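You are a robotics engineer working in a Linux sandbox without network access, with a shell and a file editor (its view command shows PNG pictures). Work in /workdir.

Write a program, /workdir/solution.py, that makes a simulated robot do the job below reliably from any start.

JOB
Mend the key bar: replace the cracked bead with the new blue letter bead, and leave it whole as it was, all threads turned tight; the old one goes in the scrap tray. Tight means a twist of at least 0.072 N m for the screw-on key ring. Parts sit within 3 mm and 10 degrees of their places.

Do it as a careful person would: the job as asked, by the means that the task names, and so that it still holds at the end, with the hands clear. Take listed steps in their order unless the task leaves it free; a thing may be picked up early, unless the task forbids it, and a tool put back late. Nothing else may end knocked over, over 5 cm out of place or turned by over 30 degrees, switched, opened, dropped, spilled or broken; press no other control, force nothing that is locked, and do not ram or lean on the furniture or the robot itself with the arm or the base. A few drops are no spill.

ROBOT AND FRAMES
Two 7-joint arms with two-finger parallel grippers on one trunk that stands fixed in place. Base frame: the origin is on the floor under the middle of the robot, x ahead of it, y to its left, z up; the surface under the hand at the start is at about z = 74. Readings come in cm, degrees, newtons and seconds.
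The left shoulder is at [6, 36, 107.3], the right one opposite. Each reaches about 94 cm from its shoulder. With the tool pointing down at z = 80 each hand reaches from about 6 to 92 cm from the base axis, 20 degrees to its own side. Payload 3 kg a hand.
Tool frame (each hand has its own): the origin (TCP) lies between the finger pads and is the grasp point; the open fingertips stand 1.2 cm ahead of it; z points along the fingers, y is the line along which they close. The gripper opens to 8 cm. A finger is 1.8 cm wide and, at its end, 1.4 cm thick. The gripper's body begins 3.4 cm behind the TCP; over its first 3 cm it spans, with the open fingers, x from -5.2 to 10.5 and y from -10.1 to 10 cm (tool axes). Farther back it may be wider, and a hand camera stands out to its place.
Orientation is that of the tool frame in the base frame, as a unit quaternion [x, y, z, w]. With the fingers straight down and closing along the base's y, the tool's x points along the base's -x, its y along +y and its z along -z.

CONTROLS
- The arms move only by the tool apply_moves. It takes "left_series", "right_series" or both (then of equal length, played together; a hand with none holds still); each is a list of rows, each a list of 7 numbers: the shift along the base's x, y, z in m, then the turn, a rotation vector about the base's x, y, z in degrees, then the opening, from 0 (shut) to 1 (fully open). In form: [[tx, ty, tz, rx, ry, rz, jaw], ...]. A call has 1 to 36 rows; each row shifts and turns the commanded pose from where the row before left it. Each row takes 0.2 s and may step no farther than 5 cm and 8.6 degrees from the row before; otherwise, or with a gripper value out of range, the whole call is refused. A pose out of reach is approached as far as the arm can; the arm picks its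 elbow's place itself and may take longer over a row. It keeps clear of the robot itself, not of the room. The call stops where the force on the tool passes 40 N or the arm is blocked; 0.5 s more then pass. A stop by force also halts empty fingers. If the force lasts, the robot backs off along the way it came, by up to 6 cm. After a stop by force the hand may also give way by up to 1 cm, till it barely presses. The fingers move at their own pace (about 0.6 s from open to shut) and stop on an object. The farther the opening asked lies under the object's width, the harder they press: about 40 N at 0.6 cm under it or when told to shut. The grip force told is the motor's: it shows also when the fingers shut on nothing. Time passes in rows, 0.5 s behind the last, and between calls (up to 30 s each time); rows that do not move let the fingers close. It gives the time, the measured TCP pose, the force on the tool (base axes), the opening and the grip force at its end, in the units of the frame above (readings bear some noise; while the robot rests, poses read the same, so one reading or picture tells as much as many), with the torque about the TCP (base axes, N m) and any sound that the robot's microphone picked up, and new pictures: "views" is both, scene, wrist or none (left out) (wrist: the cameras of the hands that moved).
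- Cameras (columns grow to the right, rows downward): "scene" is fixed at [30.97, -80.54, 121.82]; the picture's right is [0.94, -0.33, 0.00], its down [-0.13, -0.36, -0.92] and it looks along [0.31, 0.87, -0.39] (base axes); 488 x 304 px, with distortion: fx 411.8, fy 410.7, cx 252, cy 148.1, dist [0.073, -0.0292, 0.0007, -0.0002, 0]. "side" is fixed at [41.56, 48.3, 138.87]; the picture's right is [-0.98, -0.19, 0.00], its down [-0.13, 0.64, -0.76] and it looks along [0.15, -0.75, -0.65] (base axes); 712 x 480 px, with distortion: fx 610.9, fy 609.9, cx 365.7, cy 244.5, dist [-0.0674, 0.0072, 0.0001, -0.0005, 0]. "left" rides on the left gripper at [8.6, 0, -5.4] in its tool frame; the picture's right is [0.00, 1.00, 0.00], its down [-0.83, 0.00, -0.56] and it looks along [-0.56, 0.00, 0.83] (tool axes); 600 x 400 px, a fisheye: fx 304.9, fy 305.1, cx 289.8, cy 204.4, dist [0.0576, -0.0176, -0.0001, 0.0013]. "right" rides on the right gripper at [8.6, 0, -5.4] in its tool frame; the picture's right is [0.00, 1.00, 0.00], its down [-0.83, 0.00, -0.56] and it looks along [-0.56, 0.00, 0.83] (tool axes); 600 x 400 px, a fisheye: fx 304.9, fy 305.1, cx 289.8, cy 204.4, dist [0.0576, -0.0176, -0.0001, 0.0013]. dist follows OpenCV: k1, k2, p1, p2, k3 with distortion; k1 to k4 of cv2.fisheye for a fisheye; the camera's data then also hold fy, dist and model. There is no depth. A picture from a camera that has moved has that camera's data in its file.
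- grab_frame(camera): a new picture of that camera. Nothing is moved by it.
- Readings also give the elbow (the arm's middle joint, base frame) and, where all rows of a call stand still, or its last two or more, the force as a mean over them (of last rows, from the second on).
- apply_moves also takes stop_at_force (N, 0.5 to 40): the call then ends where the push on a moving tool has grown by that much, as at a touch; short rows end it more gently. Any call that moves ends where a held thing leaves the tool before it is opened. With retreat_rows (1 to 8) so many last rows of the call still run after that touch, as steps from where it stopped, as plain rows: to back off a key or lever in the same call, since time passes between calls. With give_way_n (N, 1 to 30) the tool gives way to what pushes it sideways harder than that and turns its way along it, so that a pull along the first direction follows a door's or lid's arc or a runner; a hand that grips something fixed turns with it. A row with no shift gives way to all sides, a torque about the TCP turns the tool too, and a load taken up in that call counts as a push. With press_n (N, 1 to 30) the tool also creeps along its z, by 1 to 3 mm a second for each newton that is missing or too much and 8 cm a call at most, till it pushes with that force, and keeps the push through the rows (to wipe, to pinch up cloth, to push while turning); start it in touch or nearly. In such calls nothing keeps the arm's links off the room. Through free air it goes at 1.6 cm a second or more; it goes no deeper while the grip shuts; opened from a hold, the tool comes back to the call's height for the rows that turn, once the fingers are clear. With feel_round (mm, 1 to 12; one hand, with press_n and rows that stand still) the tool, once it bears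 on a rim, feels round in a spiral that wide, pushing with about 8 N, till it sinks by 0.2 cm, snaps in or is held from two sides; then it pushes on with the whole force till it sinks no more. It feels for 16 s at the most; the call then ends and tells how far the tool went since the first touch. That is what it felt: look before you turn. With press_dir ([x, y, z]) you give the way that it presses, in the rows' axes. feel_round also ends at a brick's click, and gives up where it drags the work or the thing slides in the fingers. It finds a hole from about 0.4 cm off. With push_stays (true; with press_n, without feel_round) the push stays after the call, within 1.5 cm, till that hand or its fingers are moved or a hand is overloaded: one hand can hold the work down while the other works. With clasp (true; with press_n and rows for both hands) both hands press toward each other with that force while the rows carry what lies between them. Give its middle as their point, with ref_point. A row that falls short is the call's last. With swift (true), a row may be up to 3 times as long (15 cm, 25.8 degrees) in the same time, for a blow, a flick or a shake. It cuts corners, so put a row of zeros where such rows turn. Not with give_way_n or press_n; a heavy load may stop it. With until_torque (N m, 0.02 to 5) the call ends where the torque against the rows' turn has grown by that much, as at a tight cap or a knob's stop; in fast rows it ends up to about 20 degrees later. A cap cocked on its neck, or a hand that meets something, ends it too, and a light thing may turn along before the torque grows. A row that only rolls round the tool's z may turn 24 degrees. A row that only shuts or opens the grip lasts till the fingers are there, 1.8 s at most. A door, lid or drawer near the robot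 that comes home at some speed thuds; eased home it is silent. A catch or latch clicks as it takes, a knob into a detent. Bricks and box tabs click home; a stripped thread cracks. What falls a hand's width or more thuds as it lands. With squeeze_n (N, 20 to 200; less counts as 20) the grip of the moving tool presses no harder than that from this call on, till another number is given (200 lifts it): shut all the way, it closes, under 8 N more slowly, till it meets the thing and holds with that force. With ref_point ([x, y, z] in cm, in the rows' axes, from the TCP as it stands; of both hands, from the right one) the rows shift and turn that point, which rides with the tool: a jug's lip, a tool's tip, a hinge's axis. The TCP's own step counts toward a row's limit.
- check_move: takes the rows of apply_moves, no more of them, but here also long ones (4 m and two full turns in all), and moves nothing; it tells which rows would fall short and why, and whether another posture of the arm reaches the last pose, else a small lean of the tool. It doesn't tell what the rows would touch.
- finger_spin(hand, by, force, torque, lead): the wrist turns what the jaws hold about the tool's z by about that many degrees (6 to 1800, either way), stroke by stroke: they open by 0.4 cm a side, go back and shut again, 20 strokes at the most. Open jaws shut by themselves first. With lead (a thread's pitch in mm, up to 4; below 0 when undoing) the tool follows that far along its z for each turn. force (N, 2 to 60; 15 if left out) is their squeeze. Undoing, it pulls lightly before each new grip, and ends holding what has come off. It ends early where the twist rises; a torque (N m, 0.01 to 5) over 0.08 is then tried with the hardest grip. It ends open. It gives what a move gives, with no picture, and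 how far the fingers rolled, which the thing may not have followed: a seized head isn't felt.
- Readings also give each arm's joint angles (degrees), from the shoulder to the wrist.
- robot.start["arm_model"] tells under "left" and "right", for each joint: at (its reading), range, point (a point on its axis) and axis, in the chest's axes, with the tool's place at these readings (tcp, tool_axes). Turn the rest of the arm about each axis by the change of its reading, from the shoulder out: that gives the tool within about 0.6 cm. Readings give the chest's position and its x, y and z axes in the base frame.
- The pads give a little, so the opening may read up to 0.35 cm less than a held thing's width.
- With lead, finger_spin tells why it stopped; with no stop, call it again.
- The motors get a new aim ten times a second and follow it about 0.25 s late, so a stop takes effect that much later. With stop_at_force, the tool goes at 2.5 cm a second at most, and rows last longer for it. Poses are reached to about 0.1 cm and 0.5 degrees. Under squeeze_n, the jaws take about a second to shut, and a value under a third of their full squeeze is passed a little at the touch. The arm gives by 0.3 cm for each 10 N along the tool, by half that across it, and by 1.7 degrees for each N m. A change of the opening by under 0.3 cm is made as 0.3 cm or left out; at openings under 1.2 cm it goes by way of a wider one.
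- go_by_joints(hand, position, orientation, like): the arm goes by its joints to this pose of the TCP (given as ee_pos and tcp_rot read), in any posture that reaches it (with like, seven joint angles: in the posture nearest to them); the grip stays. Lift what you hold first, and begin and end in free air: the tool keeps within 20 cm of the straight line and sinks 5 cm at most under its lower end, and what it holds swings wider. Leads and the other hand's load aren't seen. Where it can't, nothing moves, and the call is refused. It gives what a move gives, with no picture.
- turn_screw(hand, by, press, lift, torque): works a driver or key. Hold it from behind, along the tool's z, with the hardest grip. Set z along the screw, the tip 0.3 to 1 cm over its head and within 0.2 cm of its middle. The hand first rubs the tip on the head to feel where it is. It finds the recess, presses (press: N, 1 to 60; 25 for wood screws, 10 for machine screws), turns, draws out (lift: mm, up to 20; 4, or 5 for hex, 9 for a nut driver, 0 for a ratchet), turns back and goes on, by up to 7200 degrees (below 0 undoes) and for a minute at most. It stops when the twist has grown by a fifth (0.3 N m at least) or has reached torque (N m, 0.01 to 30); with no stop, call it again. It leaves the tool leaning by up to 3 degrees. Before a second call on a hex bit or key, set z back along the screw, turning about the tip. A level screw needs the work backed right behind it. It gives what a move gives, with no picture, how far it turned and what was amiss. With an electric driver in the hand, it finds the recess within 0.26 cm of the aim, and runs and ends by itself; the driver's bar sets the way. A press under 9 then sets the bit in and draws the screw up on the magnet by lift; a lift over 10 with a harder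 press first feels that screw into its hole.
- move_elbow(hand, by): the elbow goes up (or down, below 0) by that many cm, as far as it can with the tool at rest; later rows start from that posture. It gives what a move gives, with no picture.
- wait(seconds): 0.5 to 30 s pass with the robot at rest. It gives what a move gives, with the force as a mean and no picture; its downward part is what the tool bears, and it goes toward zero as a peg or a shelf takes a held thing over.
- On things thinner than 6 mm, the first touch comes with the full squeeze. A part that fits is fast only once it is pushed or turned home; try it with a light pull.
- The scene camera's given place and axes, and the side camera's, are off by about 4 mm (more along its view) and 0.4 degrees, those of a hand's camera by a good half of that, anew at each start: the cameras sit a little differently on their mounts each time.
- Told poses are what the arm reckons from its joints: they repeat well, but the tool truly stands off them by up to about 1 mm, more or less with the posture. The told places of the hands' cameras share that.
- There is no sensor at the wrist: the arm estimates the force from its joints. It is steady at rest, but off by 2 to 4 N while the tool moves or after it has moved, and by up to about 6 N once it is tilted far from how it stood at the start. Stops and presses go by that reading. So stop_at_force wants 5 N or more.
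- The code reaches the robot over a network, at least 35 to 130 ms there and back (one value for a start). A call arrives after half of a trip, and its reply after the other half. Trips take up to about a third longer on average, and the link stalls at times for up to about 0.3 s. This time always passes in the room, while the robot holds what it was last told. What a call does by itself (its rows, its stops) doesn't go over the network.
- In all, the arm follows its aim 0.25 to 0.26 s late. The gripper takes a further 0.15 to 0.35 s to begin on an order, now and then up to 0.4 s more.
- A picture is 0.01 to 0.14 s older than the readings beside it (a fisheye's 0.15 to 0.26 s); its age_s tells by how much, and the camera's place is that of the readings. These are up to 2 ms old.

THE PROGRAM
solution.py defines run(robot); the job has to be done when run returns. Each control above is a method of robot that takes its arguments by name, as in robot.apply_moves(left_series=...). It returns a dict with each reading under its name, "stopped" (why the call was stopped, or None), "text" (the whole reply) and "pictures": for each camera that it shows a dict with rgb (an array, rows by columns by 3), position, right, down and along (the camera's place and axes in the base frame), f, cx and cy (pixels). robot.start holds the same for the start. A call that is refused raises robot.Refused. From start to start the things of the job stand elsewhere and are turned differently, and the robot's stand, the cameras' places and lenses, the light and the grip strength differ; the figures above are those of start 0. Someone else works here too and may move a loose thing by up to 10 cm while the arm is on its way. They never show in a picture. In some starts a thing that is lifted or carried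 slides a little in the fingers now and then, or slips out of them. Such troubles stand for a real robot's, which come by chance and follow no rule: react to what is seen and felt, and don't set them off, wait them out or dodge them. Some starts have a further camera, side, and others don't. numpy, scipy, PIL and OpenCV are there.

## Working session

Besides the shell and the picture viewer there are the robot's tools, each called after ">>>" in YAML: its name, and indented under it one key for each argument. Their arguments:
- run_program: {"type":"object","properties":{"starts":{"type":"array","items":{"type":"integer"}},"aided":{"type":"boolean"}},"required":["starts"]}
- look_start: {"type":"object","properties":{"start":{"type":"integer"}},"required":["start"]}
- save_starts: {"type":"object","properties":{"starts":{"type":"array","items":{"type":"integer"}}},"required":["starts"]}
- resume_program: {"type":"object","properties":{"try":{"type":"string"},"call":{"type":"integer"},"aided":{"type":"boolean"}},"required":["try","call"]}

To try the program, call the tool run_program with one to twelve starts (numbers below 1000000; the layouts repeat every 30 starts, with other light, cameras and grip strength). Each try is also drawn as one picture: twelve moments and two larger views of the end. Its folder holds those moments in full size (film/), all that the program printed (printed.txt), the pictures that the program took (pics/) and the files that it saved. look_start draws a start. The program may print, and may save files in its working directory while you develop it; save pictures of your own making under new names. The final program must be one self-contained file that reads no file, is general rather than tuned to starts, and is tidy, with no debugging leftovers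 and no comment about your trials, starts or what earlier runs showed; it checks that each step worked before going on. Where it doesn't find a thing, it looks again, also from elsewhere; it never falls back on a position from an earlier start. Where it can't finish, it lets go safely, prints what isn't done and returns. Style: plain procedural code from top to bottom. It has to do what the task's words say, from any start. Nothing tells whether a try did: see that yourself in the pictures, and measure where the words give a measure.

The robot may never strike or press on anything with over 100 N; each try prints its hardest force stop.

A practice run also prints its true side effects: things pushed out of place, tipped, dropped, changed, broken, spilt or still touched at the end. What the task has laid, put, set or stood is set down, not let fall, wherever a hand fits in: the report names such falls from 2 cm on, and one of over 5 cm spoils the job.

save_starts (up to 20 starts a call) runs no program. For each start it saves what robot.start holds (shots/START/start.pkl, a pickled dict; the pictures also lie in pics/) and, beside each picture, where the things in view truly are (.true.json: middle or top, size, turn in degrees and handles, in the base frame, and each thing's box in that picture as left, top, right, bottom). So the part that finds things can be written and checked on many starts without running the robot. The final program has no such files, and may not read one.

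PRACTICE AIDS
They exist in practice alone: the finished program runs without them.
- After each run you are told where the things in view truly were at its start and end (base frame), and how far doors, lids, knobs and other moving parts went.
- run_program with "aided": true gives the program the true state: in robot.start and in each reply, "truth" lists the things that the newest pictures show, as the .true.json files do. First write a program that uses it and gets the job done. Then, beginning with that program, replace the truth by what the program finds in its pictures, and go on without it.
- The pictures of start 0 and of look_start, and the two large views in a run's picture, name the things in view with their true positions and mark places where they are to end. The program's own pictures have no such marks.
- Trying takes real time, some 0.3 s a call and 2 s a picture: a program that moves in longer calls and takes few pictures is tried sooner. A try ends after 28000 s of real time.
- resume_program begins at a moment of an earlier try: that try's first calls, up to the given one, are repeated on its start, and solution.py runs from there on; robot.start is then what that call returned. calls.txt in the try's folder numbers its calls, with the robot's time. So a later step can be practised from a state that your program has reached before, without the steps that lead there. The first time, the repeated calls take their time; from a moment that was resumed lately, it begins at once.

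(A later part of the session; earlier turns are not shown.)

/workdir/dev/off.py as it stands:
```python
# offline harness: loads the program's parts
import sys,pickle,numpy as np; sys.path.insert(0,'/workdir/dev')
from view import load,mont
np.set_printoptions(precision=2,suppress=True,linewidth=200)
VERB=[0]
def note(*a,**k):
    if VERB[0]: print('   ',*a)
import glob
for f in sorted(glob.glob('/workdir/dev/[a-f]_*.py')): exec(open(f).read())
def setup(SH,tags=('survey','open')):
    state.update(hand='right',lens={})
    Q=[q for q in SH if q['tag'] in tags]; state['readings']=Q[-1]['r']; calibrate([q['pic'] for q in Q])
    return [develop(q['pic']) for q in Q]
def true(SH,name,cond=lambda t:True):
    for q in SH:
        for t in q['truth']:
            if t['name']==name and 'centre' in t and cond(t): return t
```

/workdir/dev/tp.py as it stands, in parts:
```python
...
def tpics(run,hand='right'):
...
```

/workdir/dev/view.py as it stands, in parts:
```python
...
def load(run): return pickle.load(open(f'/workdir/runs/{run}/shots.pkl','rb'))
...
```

>>> run_program:
  starts: [48,93,96,99,100,107,110,111,113,114,117,118]
  aided: true

```text
start 48: the program ran to its end; ended at 660 s after 492 calls; force stops 0; side effects: none; picture: runs/045_start48/film.png
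truly, at the start (base frame, cm): flower bead middle [73.5, -1.5, 77.6], turned -90.0 degrees; letter bead middle [73.5, -1.5, 78.8], turned -90.0 degrees; letter bead middle [73.5, -1.5, 80.2], turned -90.0 degrees; letter bead middle [73.5, -1.5, 81.6], turned -90.0 degrees; letter bead middle [63.5, -3.1, 74.7], turned -93.0 degrees; letter bead middle [73.5, -1.5, 84.4], turned -90.0 degrees; star bead middle [73.6, -1.5, 85.5], turned -90.0 degrees; screw-on key ring middle [73.5, -1.6, 88.0], turned -90.0 degrees; cracked bead middle [73.5, -1.5, 83.0], turned -90.0 degrees; scrap tray top [71.5, 18.5, 74.4], turned -90.0 degrees; scrap tray middle [71.5, 18.5, 75.1], turned -90.0 degrees; spare bead middle [70.5, -14.6, 75.6], turned -89.0 degrees; spare bead middle [70.5, -23.8, 75.6], turned -86.0 degrees; felt bead board middle [70.5, -21.5, 74.5], turned -90.0 degrees; capsule cup middle [60.5, -39.0, 75.3], turned -90.0 degrees
truly, at the end (base frame, cm): flower bead middle [73.5, -1.5, 77.6], turned -88.0 degrees; letter bead middle [73.5, -1.5, 78.8], turned -88.0 degrees; letter bead middle [73.5, -1.5, 80.2], turned -88.0 degrees; letter bead middle [73.5, -1.5, 81.6], turned -88.0 degrees; letter bead middle [73.5, -1.5, 83.0], turned 0.0 degrees; letter bead middle [73.5, -1.5, 84.4], turned -90.0 degrees; star bead middle [73.5, -1.5, 85.5], turned -93.0 degrees; screw-on key ring middle [73.5, -1.5, 88.0], turned -89.0 degrees; cracked bead middle [71.3, 18.6, 75.1], turned -150.0 degrees; scrap tray top [71.5, 18.5, 74.4], turned -90.0 degrees; capsule cup middle [60.5, -39.0, 75.3], turned -90.0 degrees; capsule cup middle [59.5, -47.5, 75.3], turned -90.0 degrees; capsule cup middle [70.0, -39.0, 75.3], turned -90.0 degrees
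The key bar is mended.

start 93: the program ran to its end; ended at 740 s after 523 calls; force stops 0; side effects: none; picture: runs/045_start93/film.png
truly, at the start (base frame, cm): bead bar middle [78.5, -6.5, 81.0], turned -90.0 degrees; flower bead middle [78.5, -6.5, 77.6], turned -90.0 degrees; letter bead middle [78.5, -6.5, 78.8], turned -90.0 degrees; letter bead middle [78.5, -6.5, 80.2], turned -90.0 degrees; letter bead middle [78.5, -6.5, 81.6], turned -90.0 degrees; letter bead middle [87.9, -7.5, 74.7], turned -20.0 degrees; letter bead middle [78.5, -6.5, 84.4], turned -90.0 degrees; star bead middle [78.6, -6.5, 85.5], turned -90.0 degrees; screw-on key ring middle [78.5, -6.6, 88.0], turned -90.0 degrees; cracked bead middle [78.5, -6.5, 83.0], turned -90.0 degrees; scrap tray top [75.2, 2.6, 74.4], turned 38.0 degrees; capsule cup middle [65.5, -44.0, 75.3], turned -90.0 degrees; spare bead middle [75.5, -28.8, 75.6], turned -86.0 degrees; felt bead board middle [75.5, -26.5, 74.5], turned -90.0 degrees; spare bead middle [75.5, -19.6, 75.6], turned -89.0 degrees; capsule cup middle [75.0, -44.0, 75.3], turned -90.0 degrees
truly, at the end (base frame, cm): bead bar middle [78.5, -6.5, 81.0], turned -90.0 degrees; flower bead middle [78.5, -6.5, 77.6], turned -90.0 degrees; letter bead middle [78.5, -6.5, 78.8], turned -90.0 degrees; letter bead middle [78.5, -6.5, 80.2], turned -90.0 degrees; letter bead middle [78.5, -6.5, 81.6], turned -90.0 degrees; letter bead middle [78.5, -6.6, 83.0], turned 90.0 degrees; letter bead middle [78.5, -6.6, 84.4], turned -90.0 degrees; star bead middle [78.5, -6.6, 85.5], turned -91.0 degrees; screw-on key ring middle [78.5, -6.6, 88.0], turned -88.0 degrees; cracked bead middle [74.8, 2.6, 75.1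], turned 160.0 degrees; scrap tray top [75.2, 2.6, 74.4], turned 38.0 degrees; capsule cup middle [65.5, -44.0, 75.3], turned -90.0 degrees; capsule cup middle [64.5, -52.5, 75.3], turned -90.0 degrees
The key bar is mended.

start 96: the program ran to its end; ended at 790 s after 573 calls; force stops 0; side effects: none; picture: runs/045_start96/film.png
truly, at the start (base frame, cm): bead bar middle [78.5, -6.5, 81.0], turned -90.0 degrees; flower bead middle [78.5, -6.5, 77.6], turned -90.0 degrees; letter bead middle [78.5, -6.5, 78.8], turned -90.0 degrees; letter bead middle [78.5, -6.5, 80.2], turned -90.0 degrees; letter bead middle [78.5, -6.5, 81.6], turned -90.0 degrees; letter bead middle [90.8, -15.8, 74.7], turned -104.0 degrees; letter bead middle [78.5, -6.5, 84.4], turned -90.0 degrees; star bead middle [78.6, -6.5, 85.5], turned -90.0 degrees; screw-on key ring middle [78.5, -6.6, 88.0], turned -90.0 degrees; cracked bead middle [78.5, -6.5, 83.0], turned -90.0 degrees; scrap tray top [85.3, -1.1, 74.4], turned 98.0 degrees
truly, at the end (base frame, cm): bead bar middle [78.5, -6.5, 81.0], turned -90.0 degrees; flower bead middle [78.4, -6.6, 77.6], turned -90.0 degrees; letter bead middle [78.4, -6.6, 78.8], turned -90.0 degrees; letter bead middle [78.4, -6.6, 80.2], turned -90.0 degrees; letter bead middle [78.4, -6.6, 81.6], turned -90.0 degrees; letter bead middle [78.4, -6.6, 83.0], turned 0.0 degrees; letter bead middle [78.4, -6.6, 84.4], turned -90.0 degrees; star bead middle [78.6, -6.6, 85.5], turned -90.0 degrees; screw-on key ring middle [78.5, -6.6, 88.0], turned -92.0 degrees; cracked bead middle [84.9, 1.6, 75.1], turned 115.0 degrees; scrap tray top [85.3, -0.7, 74.4], turned 99.0 degrees; capsule cup middle [65.5,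 -44.0, 75.3], turned -90.0 degrees; capsule cup middle [64.5, -52.5, 75.3], turned -90.0 degrees
The key bar is mended.

start 99: the program ran to its end; ended at 901 s after 638 calls; force stops 0; side effects: none; picture: runs/045_start99/film.png
truly, at the start (base frame, cm): bead bar middle [78.5, -1.5, 81.0], turned -90.0 degrees; flower bead middle [78.5, -1.5, 77.6], turned -90.0 degrees; letter bead middle [78.5, -1.5, 78.8], turned -90.0 degrees; letter bead middle [78.5, -1.5, 80.2], turned -90.0 degrees; letter bead middle [78.5, -1.5, 81.6], turned -90.0 degrees; letter bead middle [71.7, -4.5, 74.7], turned 157.0 degrees; letter bead middle [78.5, -1.5, 84.4], turned -90.0 degrees; star bead middle [78.6, -1.5, 85.5], turned -90.0 degrees; screw-on key ring middle [78.5, -1.6, 88.0], turned -90.0 degrees; cracked bead middle [78.5, -1.5, 83.0], turned -90.0 degrees; scrap tray top [70.7, 4.7, 74.4], turned 62.0 degrees; capsule cup middle [65.5, -39.0, 75.3], turned -90.0 degrees; spare bead middle [75.5, -23.8, 75.6], turned -86.0 degrees; capsule cup middle [64.5, -47.5, 75.3], turned -90.0 degrees; scrap tray middle [70.7, 4.7, 75.1], turned 62.0 degrees; capsule cup middle [75.0, -39.0, 75.3], turned -90.0 degrees
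truly, at the end (base frame, cm): bead bar middle [78.5, -1.5, 81.0], turned -90.0 degrees; flower bead middle [78.5, -1.5, 77.6], turned -90.0 degrees; letter bead middle [78.5, -1.5, 78.8], turned -90.0 degrees; letter bead middle [78.5, -1.5, 80.2], turned -90.0 degrees; letter bead middle [78.5, -1.5, 81.6], turned -90.0 degrees; letter bead middle [78.5, -1.5, 83.0], turned 180.0 degrees; letter bead middle [78.5, -1.5, 84.4], turned 89.0 degrees; star bead middle [78.6, -1.5, 85.5], turned -89.0 degrees; screw-on key ring middle [78.5, -1.6, 88.0], turned -91.0 degrees; cracked bead middle [70.4, 4.8, 75.1], turned -180.0 degrees; scrap tray top [70.7, 4.7, 74.4], turned 62.0 degrees; capsule cup middle [65.5, -39.0, 75.3], turned -90.0 degrees; capsule cup middle [64.5, -47.5, 75.3], turned -90.0 degrees
The key bar is mended.

start 100: the program ran to its end; ended at 703 s after 532 calls; force stops 0; side effects: none; picture: runs/045_start100/film.png
truly, at the start (base frame, cm): flower bead middle [63.5, -6.5, 77.6], turned -90.0 degrees; letter bead middle [63.5, -6.5, 78.8], turned -90.0 degrees; letter bead middle [63.5, -6.5, 80.2], turned -90.0 degrees; letter bead middle [63.5, -6.5, 81.6], turned -90.0 degrees; letter bead middle [58.5, -12.2, 74.7], turned -167.0 degrees; letter bead middle [63.5, -6.5, 84.4], turned -90.0 degrees; star bead middle [63.6, -6.5, 85.5], turned -90.0 degrees; screw-on key ring middle [63.5, -6.6, 88.0], turned -90.0 degrees; cracked bead middle [63.5, -6.5, 83.0], turned -90.0 degrees; scrap tray top [61.5, 13.5, 74.4], turned -90.0 degrees; spare bead middle [60.5, -28.8, 75.6], turned -86.0 degrees; spare bead middle [60.5, -19.6, 75.6], turned -89.0 degrees; felt bead board middle [60.5, -26.5,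 74.5], turned -90.0 degrees; capsule cup middle [50.5, -44.0, 75.3], turned -90.0 degrees; capsule cup middle [60.0, -44.0, 75.3], turned -90.0 degrees; scrap tray middle [61.5, 13.5, 75.1], turned -90.0 degrees
truly, at the end (base frame, cm): flower bead middle [63.5, -6.5, 77.6], turned -91.0 degrees; letter bead middle [63.5, -6.5, 78.8], turned -91.0 degrees; letter bead middle [63.5, -6.5, 80.2], turned -91.0 degrees; letter bead middle [63.5, -6.5, 81.6], turned -91.0 degrees; letter bead middle [63.5, -6.5, 83.0], turned -91.0 degrees; letter bead middle [63.5, -6.5, 84.4], turned -91.0 degrees; star bead middle [63.6, -6.5, 85.5], turned -92.0 degrees; screw-on key ring middle [63.5, -6.6, 88.0], turned -92.0 degrees; cracked bead middle [61.3, 13.6, 75.1], turned 180.0 degrees; scrap tray top [61.5, 13.5, 74.4], turned -90.0 degrees; capsule cup middle [50.5, -44.0, 75.3], turned -90.0 degrees; capsule cup middle [49.5, -52.5, 75.3], turned -90.0 degrees; spare bead middle [60.5, -28.8, 75.6], turned -86.0 degrees; capsule cup middle [60.0, -44.0, 75.3], turned -90.0 degrees; felt bead board middle [60.5, -26.5, 74.5], turned -90.0 degrees; capsule cup middle [59.0, -52.5, 75.3], turned -90.0 degrees
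The key bar is mended.

start 107: the program ran to its end; ended at 787 s after 566 calls; force stops 0; side effects: none; picture: runs/045_start107/film.png
truly, at the start (base frame, cm): flower bead middle [58.5, -11.5, 77.6], turned -90.0 degrees; letter bead middle [58.5, -11.5, 78.8], turned -90.0 degrees; letter bead middle [58.5, -11.5, 80.2], turned -90.0 degrees; letter bead middle [58.5, -11.5, 81.6], turned -90.0 degrees; letter bead middle [58.1, -18.7, 74.7], turned 171.0 degrees; letter bead middle [58.5, -11.5, 84.4], turned -90.0 degrees; star bead middle [58.6, -11.5, 85.5], turned -90.0 degrees; screw-on key ring middle [58.5, -11.6, 88.0], turned -90.0 degrees; cracked bead middle [58.5, -11.5, 83.0], turned -90.0 degrees; scrap tray top [56.5, 8.5, 74.4], turned -90.0 degrees; spare bead middle [55.5, -33.8, 75.6], turned -86.0 degrees; felt bead board middle [55.5, -31.5, 74.5], turned -90.0 degrees; spare bead middle [55.5, -24.6, 75.6], turned -89.0 degrees; capsule cup middle [55.0, -49.0, 75.3], turned -90.0 degrees; capsule cup middle [45.5, -49.0, 75.3], turned -90.0 degrees; capsule cup middle [54.0, -57.5, 75.3], turned -90.0 degrees
truly, at the end (base frame, cm): flower bead middle [58.5, -11.5, 77.6], turned -90.0 degrees; letter bead middle [58.5, -11.5, 78.8], turned -90.0 degrees; letter bead middle [58.5, -11.5, 80.2], turned -90.0 degrees; letter bead middle [58.5, -11.5, 81.6], turned -90.0 degrees; letter bead middle [58.5, -11.5, 83.0], turned 90.0 degrees; letter bead middle [58.5, -11.5, 84.4], turned -91.0 degrees; star bead middle [58.7, -11.5, 85.5], turned -91.0 degrees; screw-on key ring middle [58.5, -11.6, 88.0], turned -92.0 degrees; cracked bead middle [56.3, 8.7, 75.1], turned -180.0 degrees; scrap tray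 top [56.5, 8.5, 74.4], turned -90.0 degrees; spare bead middle [55.5, -33.8, 75.6], turned -86.0 degrees; capsule cup middle [45.5, -49.0, 75.3], turned -90.0 degrees; felt bead board middle [55.5, -31.5, 74.5], turned -90.0 degrees; spare bead middle [55.5, -24.6, 75.6], turned -89.0 degrees; capsule cup middle [55.0, -49.0, 75.3], turned -90.0 degrees; capsule cup middle [44.5, -57.5, 75.3], turned -90.0 degrees
The key bar is mended.

start 110: the program ran to its end; ended at 704 s after 500 calls; force stops 0; side effects: none; picture: runs/045_start110/film.png
truly, at the start (base frame, cm): bead bar middle [73.5, -11.5, 81.0], turned -90.0 degrees; flower bead middle [73.5, -11.5, 77.6], turned -90.0 degrees; letter bead middle [73.5, -11.5, 78.8], turned -90.0 degrees; letter bead middle [73.5, -11.5, 80.2], turned -90.0 degrees; letter bead middle [73.5, -11.5, 81.6], turned -90.0 degrees; letter bead middle [66.5, -13.5, 74.7], turned -115.0 degrees; letter bead middle [73.5, -11.5, 84.4], turned -90.0 degrees; star bead middle [73.6, -11.5, 85.5], turned -90.0 degrees; screw-on key ring middle [73.5, -11.6, 88.0], turned -90.0 degrees; cracked bead middle [73.5, -11.5, 83.0], turned -90.0 degrees; scrap tray top [71.5, 8.5, 74.4], turned -90.0 degrees; spare bead middle [70.5, -24.6, 75.6], turned -89.0 degrees; spare bead middle [70.5, -33.8, 75.6], turned -86.0 degrees; felt bead board middle [70.5, -31.5, 74.5], turned -90.0 degrees; capsule cup middle [60.5, -49.0, 75.3], turned -90.0 degrees; capsule cup middle [70.0, -49.0, 75.3], turned -90.0 degrees
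truly, at the end (base frame, cm): 
The key bar is mended.

start 111: the program ran to its end; ended at 793 s after 603 calls; force stops 0; side effects: none; picture: runs/045_start111/film.png
truly, at the start (base frame, cm): bead bar middle [63.5, -6.5, 81.0], turned -90.0 degrees; flower bead middle [63.5, -6.5, 77.6], turned -90.0 degrees; letter bead middle [63.5, -6.5, 78.8], turned -90.0 degrees; letter bead middle [63.5, -6.5, 80.2], turned -90.0 degrees; letter bead middle [63.5, -6.5, 81.6], turned -90.0 degrees; letter bead middle [70.9, 1.6, 74.7], turned 103.0 degrees; letter bead middle [63.5, -6.5, 84.4], turned -90.0 degrees; star bead middle [63.6, -6.5, 85.5], turned -90.0 degrees; screw-on key ring middle [63.5, -6.6, 88.0], turned -90.0 degrees; cracked bead middle [63.5, -6.5, 83.0], turned -90.0 degrees; scrap tray top [61.5, 13.5, 74.4], turned -90.0 degrees; spare bead middle [60.5, -28.8, 75.6], turned -86.0 degrees; spare bead middle [60.5, -19.6, 75.6], turned -89.0 degrees; scrap tray middle [61.5, 13.5, 75.1], turned -90.0 degrees; felt bead board middle [60.5, -26.5, 74.5], turned -90.0 degrees; capsule cup middle [50.5, -44.0, 75.3], turned -90.0 degrees
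truly, at the end (base frame, cm): bead bar middle [63.5, -6.5, 81.0], turned -90.0 degrees; flower bead middle [63.5, -6.5, 77.6], turned -83.0 degrees; letter bead middle [63.5, -6.5, 78.8], turned -83.0 degrees; letter bead middle [63.5, -6.5, 80.2], turned -83.0 degrees; letter bead middle [63.5, -6.5, 81.6], turned -83.0 degrees; letter bead middle [63.5, -6.5, 83.0], turned -180.0 degrees; letter bead middle [63.5, -6.5, 84.4], turned -89.0 degrees; star bead middle [63.7, -6.5, 85.5], turned -93.0 degrees; screw-on key ring middle [63.5, -6.5, 88.0], turned -91.0 degrees; cracked bead middle [61.4, 13.5, 75.1], turned 179.0 degrees; scrap tray top [61.5, 13.5, 74.4], turned -90.0 degrees; capsule cup middle [50.5, -44.0, 75.3], turned -90.0 degrees; capsule cup middle [49.5, -52.5, 75.3], turned -90.0 degrees; spare bead middle [60.5, -28.8, 75.6], turned -86.0 degrees; capsule cup middle [60.0, -44.0, 75.3], turned -90.0 degrees; felt bead board middle [60.5, -26.5, 74.5], turned -90.0 degrees
The key bar is mended.

start 113: the program ran to its end; ended at 696 s after 494 calls; force stops 0; side effects: none; picture: runs/045_start113/film.png
truly, at the start (base frame, cm): bead bar middle [63.5, -21.5, 81.0], turned -90.0 degrees; flower bead middle [63.5, -21.5, 77.6], turned -90.0 degrees; letter bead middle [63.5, -21.5, 78.8], turned -90.0 degrees; letter bead middle [63.5, -21.5, 80.2], turned -90.0 degrees; letter bead middle [63.5, -21.5, 81.6], turned -90.0 degrees; letter bead middle [57.8, -14.7, 74.7], turned 159.0 degrees; letter bead middle [63.5, -21.5, 84.4], turned -90.0 degrees; star bead middle [63.6, -21.5, 85.5], turned -90.0 degrees; screw-on key ring middle [63.5, -21.6, 88.0], turned -90.0 degrees; cracked bead middle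 [63.5, -21.5, 83.0], turned -90.0 degrees; scrap tray top [72.1, -22.9, 74.4], turned -172.0 degrees; capsule cup middle [50.5, -59.0, 75.3], turned -90.0 degrees; spare bead middle [60.5, -43.8, 75.6], turned -86.0 degrees; capsule cup middle [60.0, -59.0, 75.3], turned -90.0 degrees; felt bead board middle [60.5, -41.5, 74.5], turned -90.0 degrees; capsule cup middle [49.5, -67.5, 75.3], turned -90.0 degrees
truly, at the end (base frame, cm): bead bar middle [63.5, -21.5, 81.0], turned -90.0 degrees; flower bead middle [63.5, -21.5, 77.6], turned -90.0 degrees; letter bead middle [63.5, -21.5, 78.8], turned -90.0 degrees; letter bead middle [63.5, -21.4, 80.2], turned -90.0 degrees; letter bead middle [63.5, -21.4, 81.6], turned -90.0 degrees; letter bead middle [63.5, -21.5, 83.0], turned -90.0 degrees; letter bead middle [63.5, -21.5, 84.4], turned -91.0 degrees; star bead middle [63.7, -21.5, 85.5], turned -90.0 degrees; screw-on key ring middle [63.5, -21.5, 88.0], turned -91.0 degrees; cracked bead middle [72.0, -23.0, 75.1], turned -156.0 degrees; scrap tray top [72.1, -22.9, 74.4], turned -172.0 degrees; spare bead middle [60.5, -34.6, 75.6], turned -89.0 degrees; spare bead middle [60.5, -43.8, 75.6], turned -86.0 degrees; felt bead board middle [60.5, -41.5, 74.5], turned -90.0 degrees; capsule cup middle [50.5, -59.0, 75.3], turned -90.0 degrees
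The key bar is mended.

start 114: the program ran to its end; ended at 701 s after 519 calls; force stops 0; side effects: none; picture: runs/045_start114/film.png
truly, at the start (base frame, cm): bead bar middle [63.5, -6.5, 81.0], turned -90.0 degrees; flower bead middle [63.5, -6.5, 77.6], turned -90.0 degrees; letter bead middle [63.5, -6.5, 78.8], turned -90.0 degrees; letter bead middle [63.5, -6.5, 80.2], turned -90.0 degrees; letter bead middle [63.5, -6.5, 81.6], turned -90.0 degrees; letter bead middle [74.3, -25.1, 75.6], turned 96.0 degrees; letter bead middle [63.5, -6.5, 84.4], turned -90.0 degrees; star bead middle [63.6, -6.5, 85.5], turned -90.0 degrees; screw-on key ring middle [63.5, -6.6, 88.0], turned -90.0 degrees; cracked bead middle [63.5, -6.5, 83.0], turned -90.0 degrees; scrap tray top [71.3, -3.7, 74.4], turned 114.0 degrees; spare bead middle [66.0, -27.6, 75.6], turned -80.0 degrees; spare bead middle [65.0, -18.4, 75.6], turned -83.0 degrees; felt bead board middle [65.8, -25.3, 74.5], turned -84.0 degrees; capsule cup middle [50.5, -44.0, 75.3], turned -90.0 degrees; capsule cup middle [60.0, -44.0, 75.3], turned -90.0 degrees
truly, at the end (base frame, cm): bead bar middle [63.5, -6.5, 81.0], turned -90.0 degrees; flower bead middle [63.5, -6.5, 77.6], turned -88.0 degrees; letter bead middle [63.5, -6.6, 78.8], turned -88.0 degrees; letter bead middle [63.5, -6.6, 80.2], turned -88.0 degrees; letter bead middle [63.5, -6.6, 81.6], turned -88.0 degrees; letter bead middle [63.5, -6.5, 83.0], turned -180.0 degrees; letter bead middle [63.5, -6.5, 84.4], turned -90.0 degrees; star bead middle [63.6, -6.5, 85.5], turned -88.0 degrees; screw-on key ring middle [63.5, -6.6, 88.0], turned -87.0 degrees; cracked bead middle [71.2, -3.7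, 75.1], turned 175.0 degrees; scrap tray top [71.3, -3.7, 74.4], turned 114.0 degrees; capsule cup middle [50.5, -44.0, 75.3], turned -90.0 degrees; capsule cup middle [49.5, -52.5, 75.3], turned -90.0 degrees; capsule cup middle [60.0, -44.0, 75.3], turned -90.0 degrees; capsule cup middle [59.0, -52.5, 75.3], turned -90.0 degrees; spare bead middle [66.0, -27.6, 75.6], turned -80.0 degrees
The key bar is mended.

start 117: the program ran to its end; ended at 772 s after 536 calls; force stops 0; side effects: none; picture: runs/045_start117/film.png
truly, at the start (base frame, cm): flower bead middle [73.5, -16.5, 77.6], turned -90.0 degrees; letter bead middle [73.5, -16.5, 78.8], turned -90.0 degrees; letter bead middle [73.5, -16.5, 80.2], turned -90.0 degrees; letter bead middle [73.5, -16.5, 81.6], turned -90.0 degrees; letter bead middle [78.9, -20.0, 74.7], turned -76.0 degrees; letter bead middle [73.5, -16.5, 84.4], turned -90.0 degrees; star bead middle [73.6, -16.5, 85.5], turned -90.0 degrees; screw-on key ring middle [73.5, -16.6, 88.0], turned -90.0 degrees; cracked bead middle [73.5, -16.5, 83.0], turned -90.0 degrees; scrap tray top [71.5, 3.5, 74.4], turned -90.0 degrees; scrap tray middle [71.5, 3.5, 75.1], turned -90.0 degrees; spare bead middle [70.5, -38.8, 75.6], turned -86.0 degrees; spare bead middle [70.5, -29.6, 75.6], turned -89.0 degrees; capsule cup middle [60.5, -54.0, 75.3], turned -90.0 degrees; felt bead board middle [70.5, -36.5, 74.5], turned -90.0 degrees; capsule cup middle [70.0, -54.0, 75.3], turned -90.0 degrees
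truly, at the end (base frame, cm): flower bead middle [73.5, -16.6, 77.6], turned -90.0 degrees; letter bead middle [73.5, -16.6, 78.8], turned -90.0 degrees; letter bead middle [73.5, -16.6, 80.2], turned -90.0 degrees; letter bead middle [73.5, -16.6, 81.6], turned -90.0 degrees; letter bead middle [73.5, -16.6, 83.0], turned 89.0 degrees; letter bead middle [73.5, -16.6, 84.4], turned -91.0 degrees; star bead middle [73.6, -16.6, 85.5], turned -95.0 degrees; screw-on key ring middle [73.5, -16.6, 88.0], turned -89.0 degrees; cracked bead middle [71.4, 3.6, 75.1], turned -180.0 degrees; scrap tray top [71.5, 3.5, 74.4], turned -90.0 degrees; capsule cup middle [60.5, -54.0, 75.3], turned -90.0 degrees; spare bead middle [70.5, -38.8, 75.6], turned -86.0 degrees
The key bar is mended.

start 118: the program ran to its end; ended at 731 s after 527 calls; force stops 0; side effects: none; picture: runs/045_start118/film.png
truly, at the start (base frame, cm): bead bar middle [58.5, -16.5, 81.0], turned -90.0 degrees; flower bead middle [58.5, -16.5, 77.6], turned -90.0 degrees; letter bead middle [58.5, -16.5, 78.8], turned -90.0 degrees; letter bead middle [58.5, -16.5, 80.2], turned -90.0 degrees; letter bead middle [58.5, -16.5, 81.6], turned -90.0 degrees; letter bead middle [53.5, -21.7, 74.7], turned 59.0 degrees; letter bead middle [58.5, -16.5, 84.4], turned -90.0 degrees; star bead middle [58.6, -16.5, 85.5], turned -90.0 degrees; screw-on key ring middle [58.5, -16.6, 88.0], turned -90.0 degrees; cracked bead middle [58.5, -16.5, 83.0], turned -90.0 degrees; scrap tray top [67.2, -16.3, 74.4], turned 88.0 degrees; spare bead middle [55.5, -38.8, 75.6], turned -86.0 degrees; spare bead middle [55.5, -29.6, 75.6], turned -89.0 degrees; felt bead board middle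 [55.5, -36.5, 74.5], turned -90.0 degrees; capsule cup middle [45.5, -54.0, 75.3], turned -90.0 degrees; capsule cup middle [55.0, -54.0, 75.3], turned -90.0 degrees
truly, at the end (base frame, cm): bead bar middle [58.5, -16.5, 81.0], turned -90.0 degrees; flower bead middle [58.5, -16.5, 77.6], turned -89.0 degrees; letter bead middle [58.5, -16.5, 78.8], turned -89.0 degrees; letter bead middle [58.5, -16.5, 80.2], turned -89.0 degrees; letter bead middle [58.5, -16.5, 81.6], turned -91.0 degrees; letter bead middle [58.5, -16.5, 83.0], turned 88.0 degrees; letter bead middle [58.5, -16.5, 84.4], turned -91.0 degrees; star bead middle [58.6, -16.5, 85.5], turned -95.0 degrees; screw-on key ring middle [58.5, -16.5, 88.0], turned -93.0 degrees; cracked bead middle [67.1, -16.3, 75.1], turned 150.0 degrees; scrap tray top [67.2, -16.3, 74.4], turned 88.0 degrees; spare bead middle [55.5, -38.8, 75.6], turned -86.0 degrees; spare bead middle [55.5, -29.6, 75.6], turned -89.0 degrees; felt bead board middle [55.5, -36.5, 74.5], turned -90.0 degrees; capsule cup middle [45.5, -54.0, 75.3], turned -90.0 degrees; capsule cup middle [55.0, -54.0, 75.3], turned -90.0 degrees
The key bar is mended.
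```

```bash
cd /workdir; N=8 python3 dig.py 045
```

```text
045_start48  off2160 spin12@120 spin13@105 pr86/1.36 END f-88 l-88 l-88 l-88 l0 l-90 s-93 s-89 660s | The key bar is mended.
045_start93  off2160 spin12@117 spin13@105 pr86/1.38 END b-90 f-90 l-90 l-90 l-90 l90 l-90 s-91 s-88 740s | The key bar is mended.
     [268s#210] nochoice 0 12 4158
     [290s#226] nochoice 0 30 4158
     [290s#226] nochoice 0 60 19278
     [306s#234] nochoice 0 30 4158
     [306s#235] choice 0 2.8 [ 87.94 -9.97 75.71 7.56 -24. ] 8.0 [0. 2.5 1.11] 0.0
045_start96  off2160 spin12@107 spin13@97 pr86/1.37 END b-90 f-90 l-90 l-90 l-90 l0 l-90 s-90 s-92 790s | The key bar is mended.
     [241s#191] nochoice 0 30 15435
     [302s#241] choice 0 11.2 [ 84.5 2.1 76.01 -65. -30. ] 2.1 3.4
     [348s#273] choice 1 2.7 [ 90.27 -15.8 75.73 -0.13 -28. ] 3.0 [0. 0. 1.17] 0.1
045_start99  off2160 spin12@110 spin13@100 pr85/1.37 END b-90 f-90 l-90 l-90 l-90 l180 l89 s-89 s-91 900s | The key bar is mended.
     [427s#352] nochoice 0 7 4
     [439s#362] gripped ring 0.39 26.8 0.05 HELD [ 0.15 -1.59 -1.46] yaw97.0 tilt91
     [494s#395] fit toppled [ 65.41 -9.92 73.48 -25.02] 4.0 ERR [ 0.81 -0.22 0.28 100.98] tilt99
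     [494s#395] nochoice 0 7 6
     [543s#430] nochoice 0 7 6
     [543s#434] choice 0 2.9 [ 67.3 -3.68 75.52 202.7 17. ] 4.2 [0. 0. 1.] 0.0
     [558s#442] gripped ring 2.55 27.4 -0.02 HELD [-0.32 0.31 -2.2 ] yaw89.0 tilt102
     [586s#462] choice 0 3.0 [ 62.49 -2.77 75.58 183.39 48. ] 4.2 [-0.6 0. 0.86] -38 0.0
045_start100  off2160 spin12@124 spin13@104 pr85/1.38 END f-91 l-91 l-91 l-91 l-91 l-91 s-92 s-92 703s | The key bar is mended.
     [266s#217] gripped new 0.0 22.2 0.03 HELD [ 0.02 6.28 -1.48] yaw-171.0 tilt0
     [266s#218] LOST new [ 58.58 -12.28 75.48] HELD [ 0.02 6.28 -1.48] yaw-171.0 tilt0
045_start107  off2160 spin12@124 spin13@114 pr85/1.38 END f-90 l-90 l-90 l-90 l90t180 l-91 s-91 s-92 786s | The key bar is mended.
     [335s#269] LOST new [53.68 -9.26 84.7 ] HELD [ 4.82 -2.24 -3.8 ] yaw-86.0 tilt0
     [406s#324] SLID aim new 0 0  [ 0.04 0.02 -1.43] yaw94.0 tilt180 BAR 
045_start110  off2160 spin12@117 spin13@99 pr86/1.38 END  704s | The key bar is mended.
     [243s#188] STOP the held thing left the tool; the comm ['heard: thud'] [71.24, 8.43, 89.5] [-1.4, -0.2, 0.0]
     [244s#190] LOST cracked [71.24 8.45 89.51]
045_start111  off2160 spin12@118 spin13@108 pr87/1.36 ps72/2.24 pr101/1.39 ps83/2.24 pr101/1.39 END b-90 f-83 l-83 l-83 l-83 l-180 l-89 s-93 s-91 793s | The key bar is mended.
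     [404s#346] SLID aim star 0 0 [ 0.05 0.07 -1.26] yaw-89.0 tilt0 BAR z
045_start113  off2160 spin12@125 spin13@101 pr85/1.36 END b-90 f-90 l-90 l-90 l-90 l-90 l-91 s-90 s-91 696s | The key bar is mended.
045_start114  off2160 spin12@125 spin13@110 pr86/1.38 ps97/2.25 pr80/1.38 END b-90 f-88 l-88 l-88 l-88 l-180 l-90 s-88 s-87 701s | The key bar is mended.
045_start117  off2160 spin12@123 spin13@105 pr85/1.38 END f-90 l-90 l-90 l-90 l89 l-91 s-95 s-89 771s | The key bar is mended.
     [340s#256] LOST new [65.55 -5.09 82.21] HELD [-1.55 2.59 -8.21] yaw-71.0 tilt0
045_start118  off2160 spin12@122 spin13@113 pr85/1.36 END b-90 f-89 l-89 l-89 l-91 l88 l-91 s-95 s-93 731s | The key bar is mended.
     [151s#119] setting ring 3.8 [0.8, -0.3, -0.1] HELD [ 0.27 -0.14 -5.42] yaw15.0 tilt0
     [151s#120] LOST ring [52.93 -4.46 79.42] HELD [ 0.27 -0.14 -5.42] yaw15.0 tilt0
```

```bash
cd /workdir && python3 - <<'E'
import json,glob
for n in range(30):
    seen=set()
    for f in glob.glob(f'/workdir/shots/{n}/pics/*.true.json'):
        for t in json.load(open(f))['things']:
            if t['name']=='letter bead' and t['centre'][2]<77: seen.add((t['yaw'],t['tilt']))
    print(n,seen,end='; ')
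E
echo; grep -n -E 'fit new|letters new|fit cracked' runs/045_start107/log.txt | cut -c1-160
```

```text
0 {(65.0, 0)}; 1 {(106.0, 0)}; 2 {(-141.0, 0)}; 3 {(-20.0, 0)}; 4 {(5.0, 0)}; 5 {(93.0, 0)}; 6 {(-104.0, 0)}; 7 {(67.0, 0)}; 8 {(78.0, 0)}; 9 {(157.0, 0)}; 10 {(-167.0, 0)}; 11 {(-139.0, 0)}; 12 {(71.0, 0)}; 13 {(110.0, 0)}; 14 {(-137.0, 0)}; 15 {(-159.0, 0)}; 16 {(67.0, 90)}; 17 {(171.0, 90)}; 18 {(-93.0, 0)}; 19 {(150.0, 0)}; 20 {(-115.0, 0)}; 21 {(103.0, 0)}; 22 {(-120.0, 0)}; 23 {(159.0, 0)}; 24 {(96.0, 0)}; 25 {(-14.0, 0)}; 26 {(-11.0, 0)}; 27 {(-76.0, 0)}; 28 {(59.0, 0)}; 29 {(125.0, 0)}; 
35:229 #179 fit cracked [ 58.51 -11.5   81.98  93.7 ] 1.3  ERR [ 0.01  0.   -0.32 -0.3 ] tilt0
43:261 #205 fit cracked [56.26  8.74 73.85 -0.15] 1.2  ERR [-0.04  0.04 -0.55 -0.15] tilt0
48:278 #219 fit new [ 58.01 -18.66  73.53  80.57] 1.3  ERR [-0.09  0.04 -0.47 -0.43] tilt90
49:278 #219 letters new [ 0.    0.28 -0.49  0.3  -0.5   0.  ]
50:284 #225 fit new [ 58.02 -18.66  73.69  79.9 ] 1.1  ERR [-0.08  0.04 -0.31 -1.1 ] tilt90
51:284 #225 letters new [-0.43  0.22 -0.64  0.23 -0.63 -0.44]
58:317 #253 fit new [ 46.93  -6.01  73.42 170.04] 1.2  ERR [ 0.03  0.09 -0.58  0.04] tilt0
59:317 #253 letters new [ 0.14 -0.92 -0.91 -1.   -0.88  0.13]
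61:324 #260 fit new [ 46.92  -6.14  73.79 169.88] 1.1  ERR [ 0.02 -0.04 -0.21 -0.12] tilt0
62:324 #260 letters new [ 0.35 -0.88 -0.79 -0.86 -0.82  0.35]
67:343 #276 fit new [ 52.77  -9.99  73.52 152.16] 1.1  ERR [ 0.07  0.01 -0.48 -0.84] tilt90
68:343 #276 letters new [ 0.    0.3  -0.56  0.3  -0.52  0.  ]
69:349 #282 fit new [ 52.75 -10.03  73.78 152.19] 0.9  ERR [ 0.05 -0.03 -0.22 -0.81] tilt90
70:349 #282 letters new [-0.42  0.33 -0.78  0.35 -0.73 -0.46]
77:385 #306 fit new [ 46.89  -5.67  73.29 212.63] 1.1
78:385 #306 letters new [ 0.   -0.71 -0.68 -0.61 -0.52  0.  ]
80:391 #313 fit new [ 46.92  -5.91  73.79 211.05] 1.0
81:391 #313 letters new [ 0.36 -0.49 -0.86 -0.65 -0.87  0.36]
87:421 #336 fit new [ 58.52 -11.57  82.04  94.01] 1.1  ERR [ 0.02  0.03 -0.26  0.01] tilt180
```

```bash
cd /workdir && cat >> dev/tp.py <<'E'
def callpics(run):
    """call number -> raw picture; sets the right lens"""
    d=f'/workdir/runs/{run}'; tpics(run)
    grabs=[int(l.split()[0]) for l in open(d+'/calls.txt') if 'grab_frame' in l]
    files=sorted(f for f in glob.glob(d+'/pics/*.json') if 'true' not in f and not os.path.basename(f).startswith('000'))
    def get(call,n=1):
        out=[]
        for g,f in [(g,f) for g,f in zip(grabs,files) if g<=call][-n:]:
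            p=json.load(open(f)); p={k:np.array(v) if isinstance(v,list) else v for k,v in p.items()}
            p['rgb']=cv2.imread(f[:-4]+'png')[:,:,::-1]; out.append(p)
        return out
    return get
E
grep -n -E 'aim new|jaw' runs/045_start107/log.txt | cut -c1-200;  grep -n -E 'aim new|jaw' runs/045_start113/log.txt | cut -c1-200
cat > /tmp/t4.py <<'E'
exec(open('/workdir/dev/tp.py').read())
rows=[]
for run in ('045_start107','045_start113','045_start114','045_start118'):
    get=callpics(run); L=open(f'/workdir/runs/{run}/log.txt').read().split('\n'); tiles=[]
    for l in L:
        m=re.match(r'\d+ #(\d+) (aim new|gripped cracked)',l)
        if m:
            p=get(int(m[1]))[0]; 
            pt=p['position']+np.array([8.6*0.83-5.4*0,0,0])*0+ 10.6*p['along']+3.6*p['down']
            im=p['rgb'][235:335,240:340]
            tiles.append(cv2.resize(im,None,fx=4,fy=4,interpolation=cv2.INTER_CUBIC))
    rows.append(np.vstack(tiles[:1]+tiles[-1:]))
cv2.imwrite('/tmp/a.png',np.hstack(rows)[:,:,::-1])
E
python3 /tmp/t4.py
```

```text
66:335 #270 jaw -0.01
83:404 #321 jaw -0.02
84:406 #324 aim new 0 0 [ 58.46 -11.52  89.13]  HELD [ 0.04  0.02 -1.43] yaw94.0 tilt180 BAR z75.2 yaw-86.0 tilt0
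97:444 #357 jaw -0.02
111:484 #393 jaw -0.02
123:535 #435 jaw -0.03
51:292 #227 jaw -0.02
52:299 #236 aim new 0 0 [ 63.54 -21.51  89.1 ]  HELD [ 0.06  0.01 -1.4 ] yaw-87.0 tilt0 BAR z75.2 yaw-86.0 tilt0
65:342 #275 jaw -0.06
79:392 #323 jaw -0.07
91:446 #367 jaw -0.08
```

View /tmp/a.png

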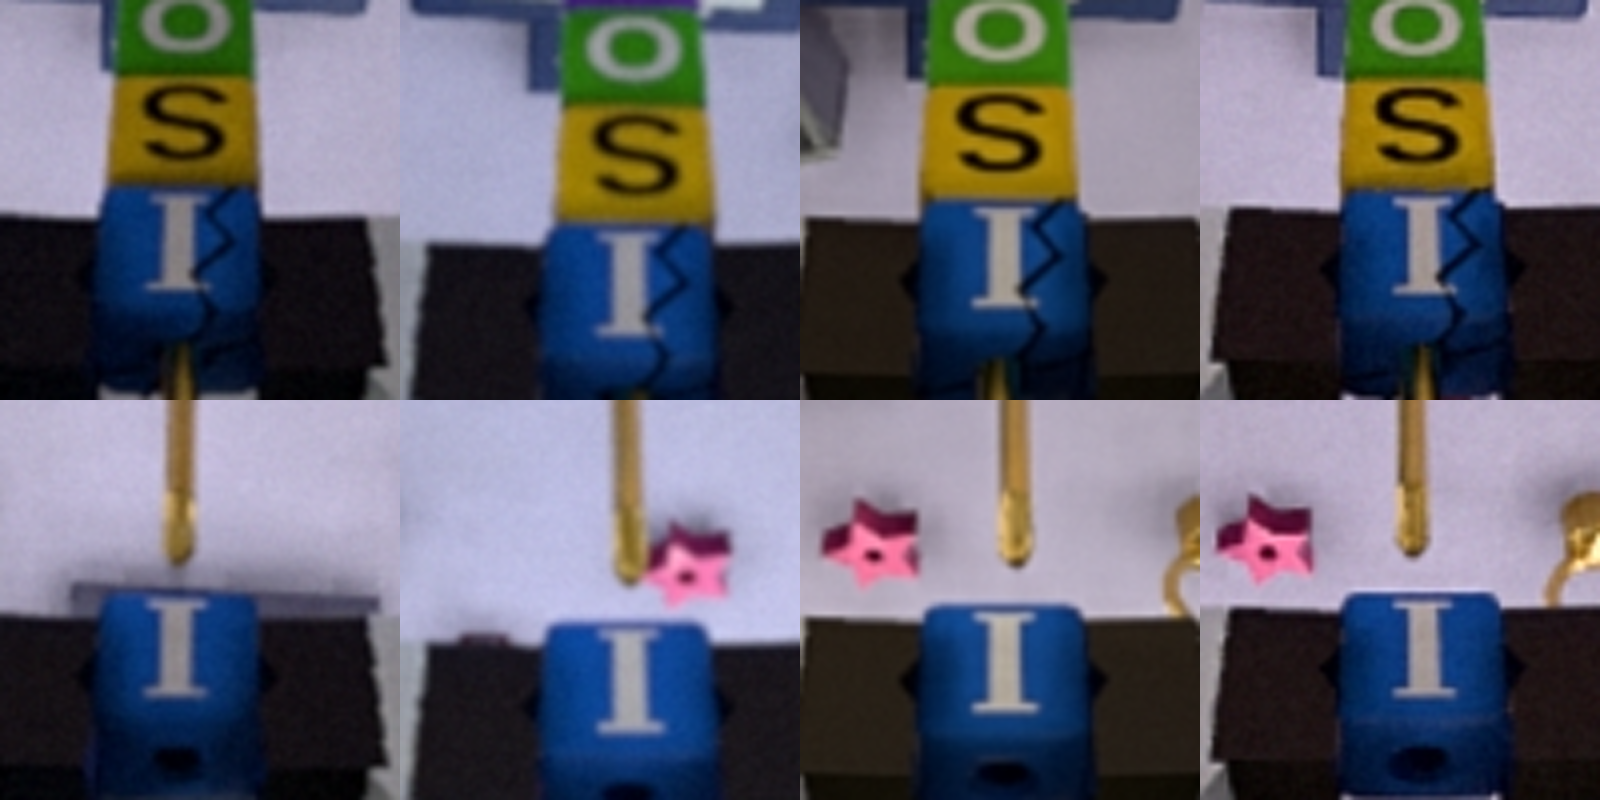

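```bash
cd /workdir; ls runs/045_start110/film; tail -12 runs/045_start110/log.txt | cut -c1-220; grep -n -A12 'LOST cracked' runs/045_start110/log.txt | cut -c1-160
```

```text
00_0s.png
01_37s.png
02_60s.png
03_95s.png
04_135s.png
05_171s.png
06_243s.png
07_304s.png
08_418s.png
09_575s.png
10_650s.png
11_704s.png
672 #472 side 24 [-0.01 -0.01  0.  ] 1.43
672 #472 rod [ 73.55 -11.55]
686 #485 step [] barz None 1.38 [-1.7, 2.6, -0.2]
686 #485 pinch red 86 90 1.38
698 #495 fit ring [ 73.52 -11.58  85.93  91.35] 1.3
698 #495 star yaw 88
698 #495 side 24 [-0.02 -0.01  0.  ] 1.44
698 #495 side 24 [-0.01  0.    0.01] 1.42
698 #495 rod [ 73.52 -11.59]
704 #498 right []
704 #498 scene []
704 #498 END
38:244 #190 LOST cracked [71.24  8.45 89.51]
39-244 #191 tray [71.26  8.48 74.4  90.  ] 0.87
40-259 #204 fit cracked [ 73.35   5.45  74.12 -36.19] 0.7
41-264 #210 fit cracked [ 73.36   5.55  73.99 -32.18] 1.1
42-268 #212 tray [71.26  8.48 74.4  90.  ] 0.9
43-275 #218 side 23 [-0.02 -0.02 -0.  ] 0.24
44-275 #218 side 23 [-0.02 -0.01 -0.01] 0.22
45-275 #218 rod [ 73.49 -11.56]
46-281 #224 fit new [ 66.56 -13.47  73.59  61.12] 1.0
47-281 #224 letters new [ 0.   -0.55 -0.67 -0.52 -0.64  0.  ]
48-286 #230 fit new [ 66.54 -13.48  73.78  65.02] 0.6
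49-286 #230 letters new [ 0.28 -0.87 -0.77 -0.9  -0.77  0.28]
50-286 #231 choice 0 0.5 [ 66.54 -13.48  75.45 -24.98   0.  ] 3.0 [0.   0.   0.75] 0.0
```

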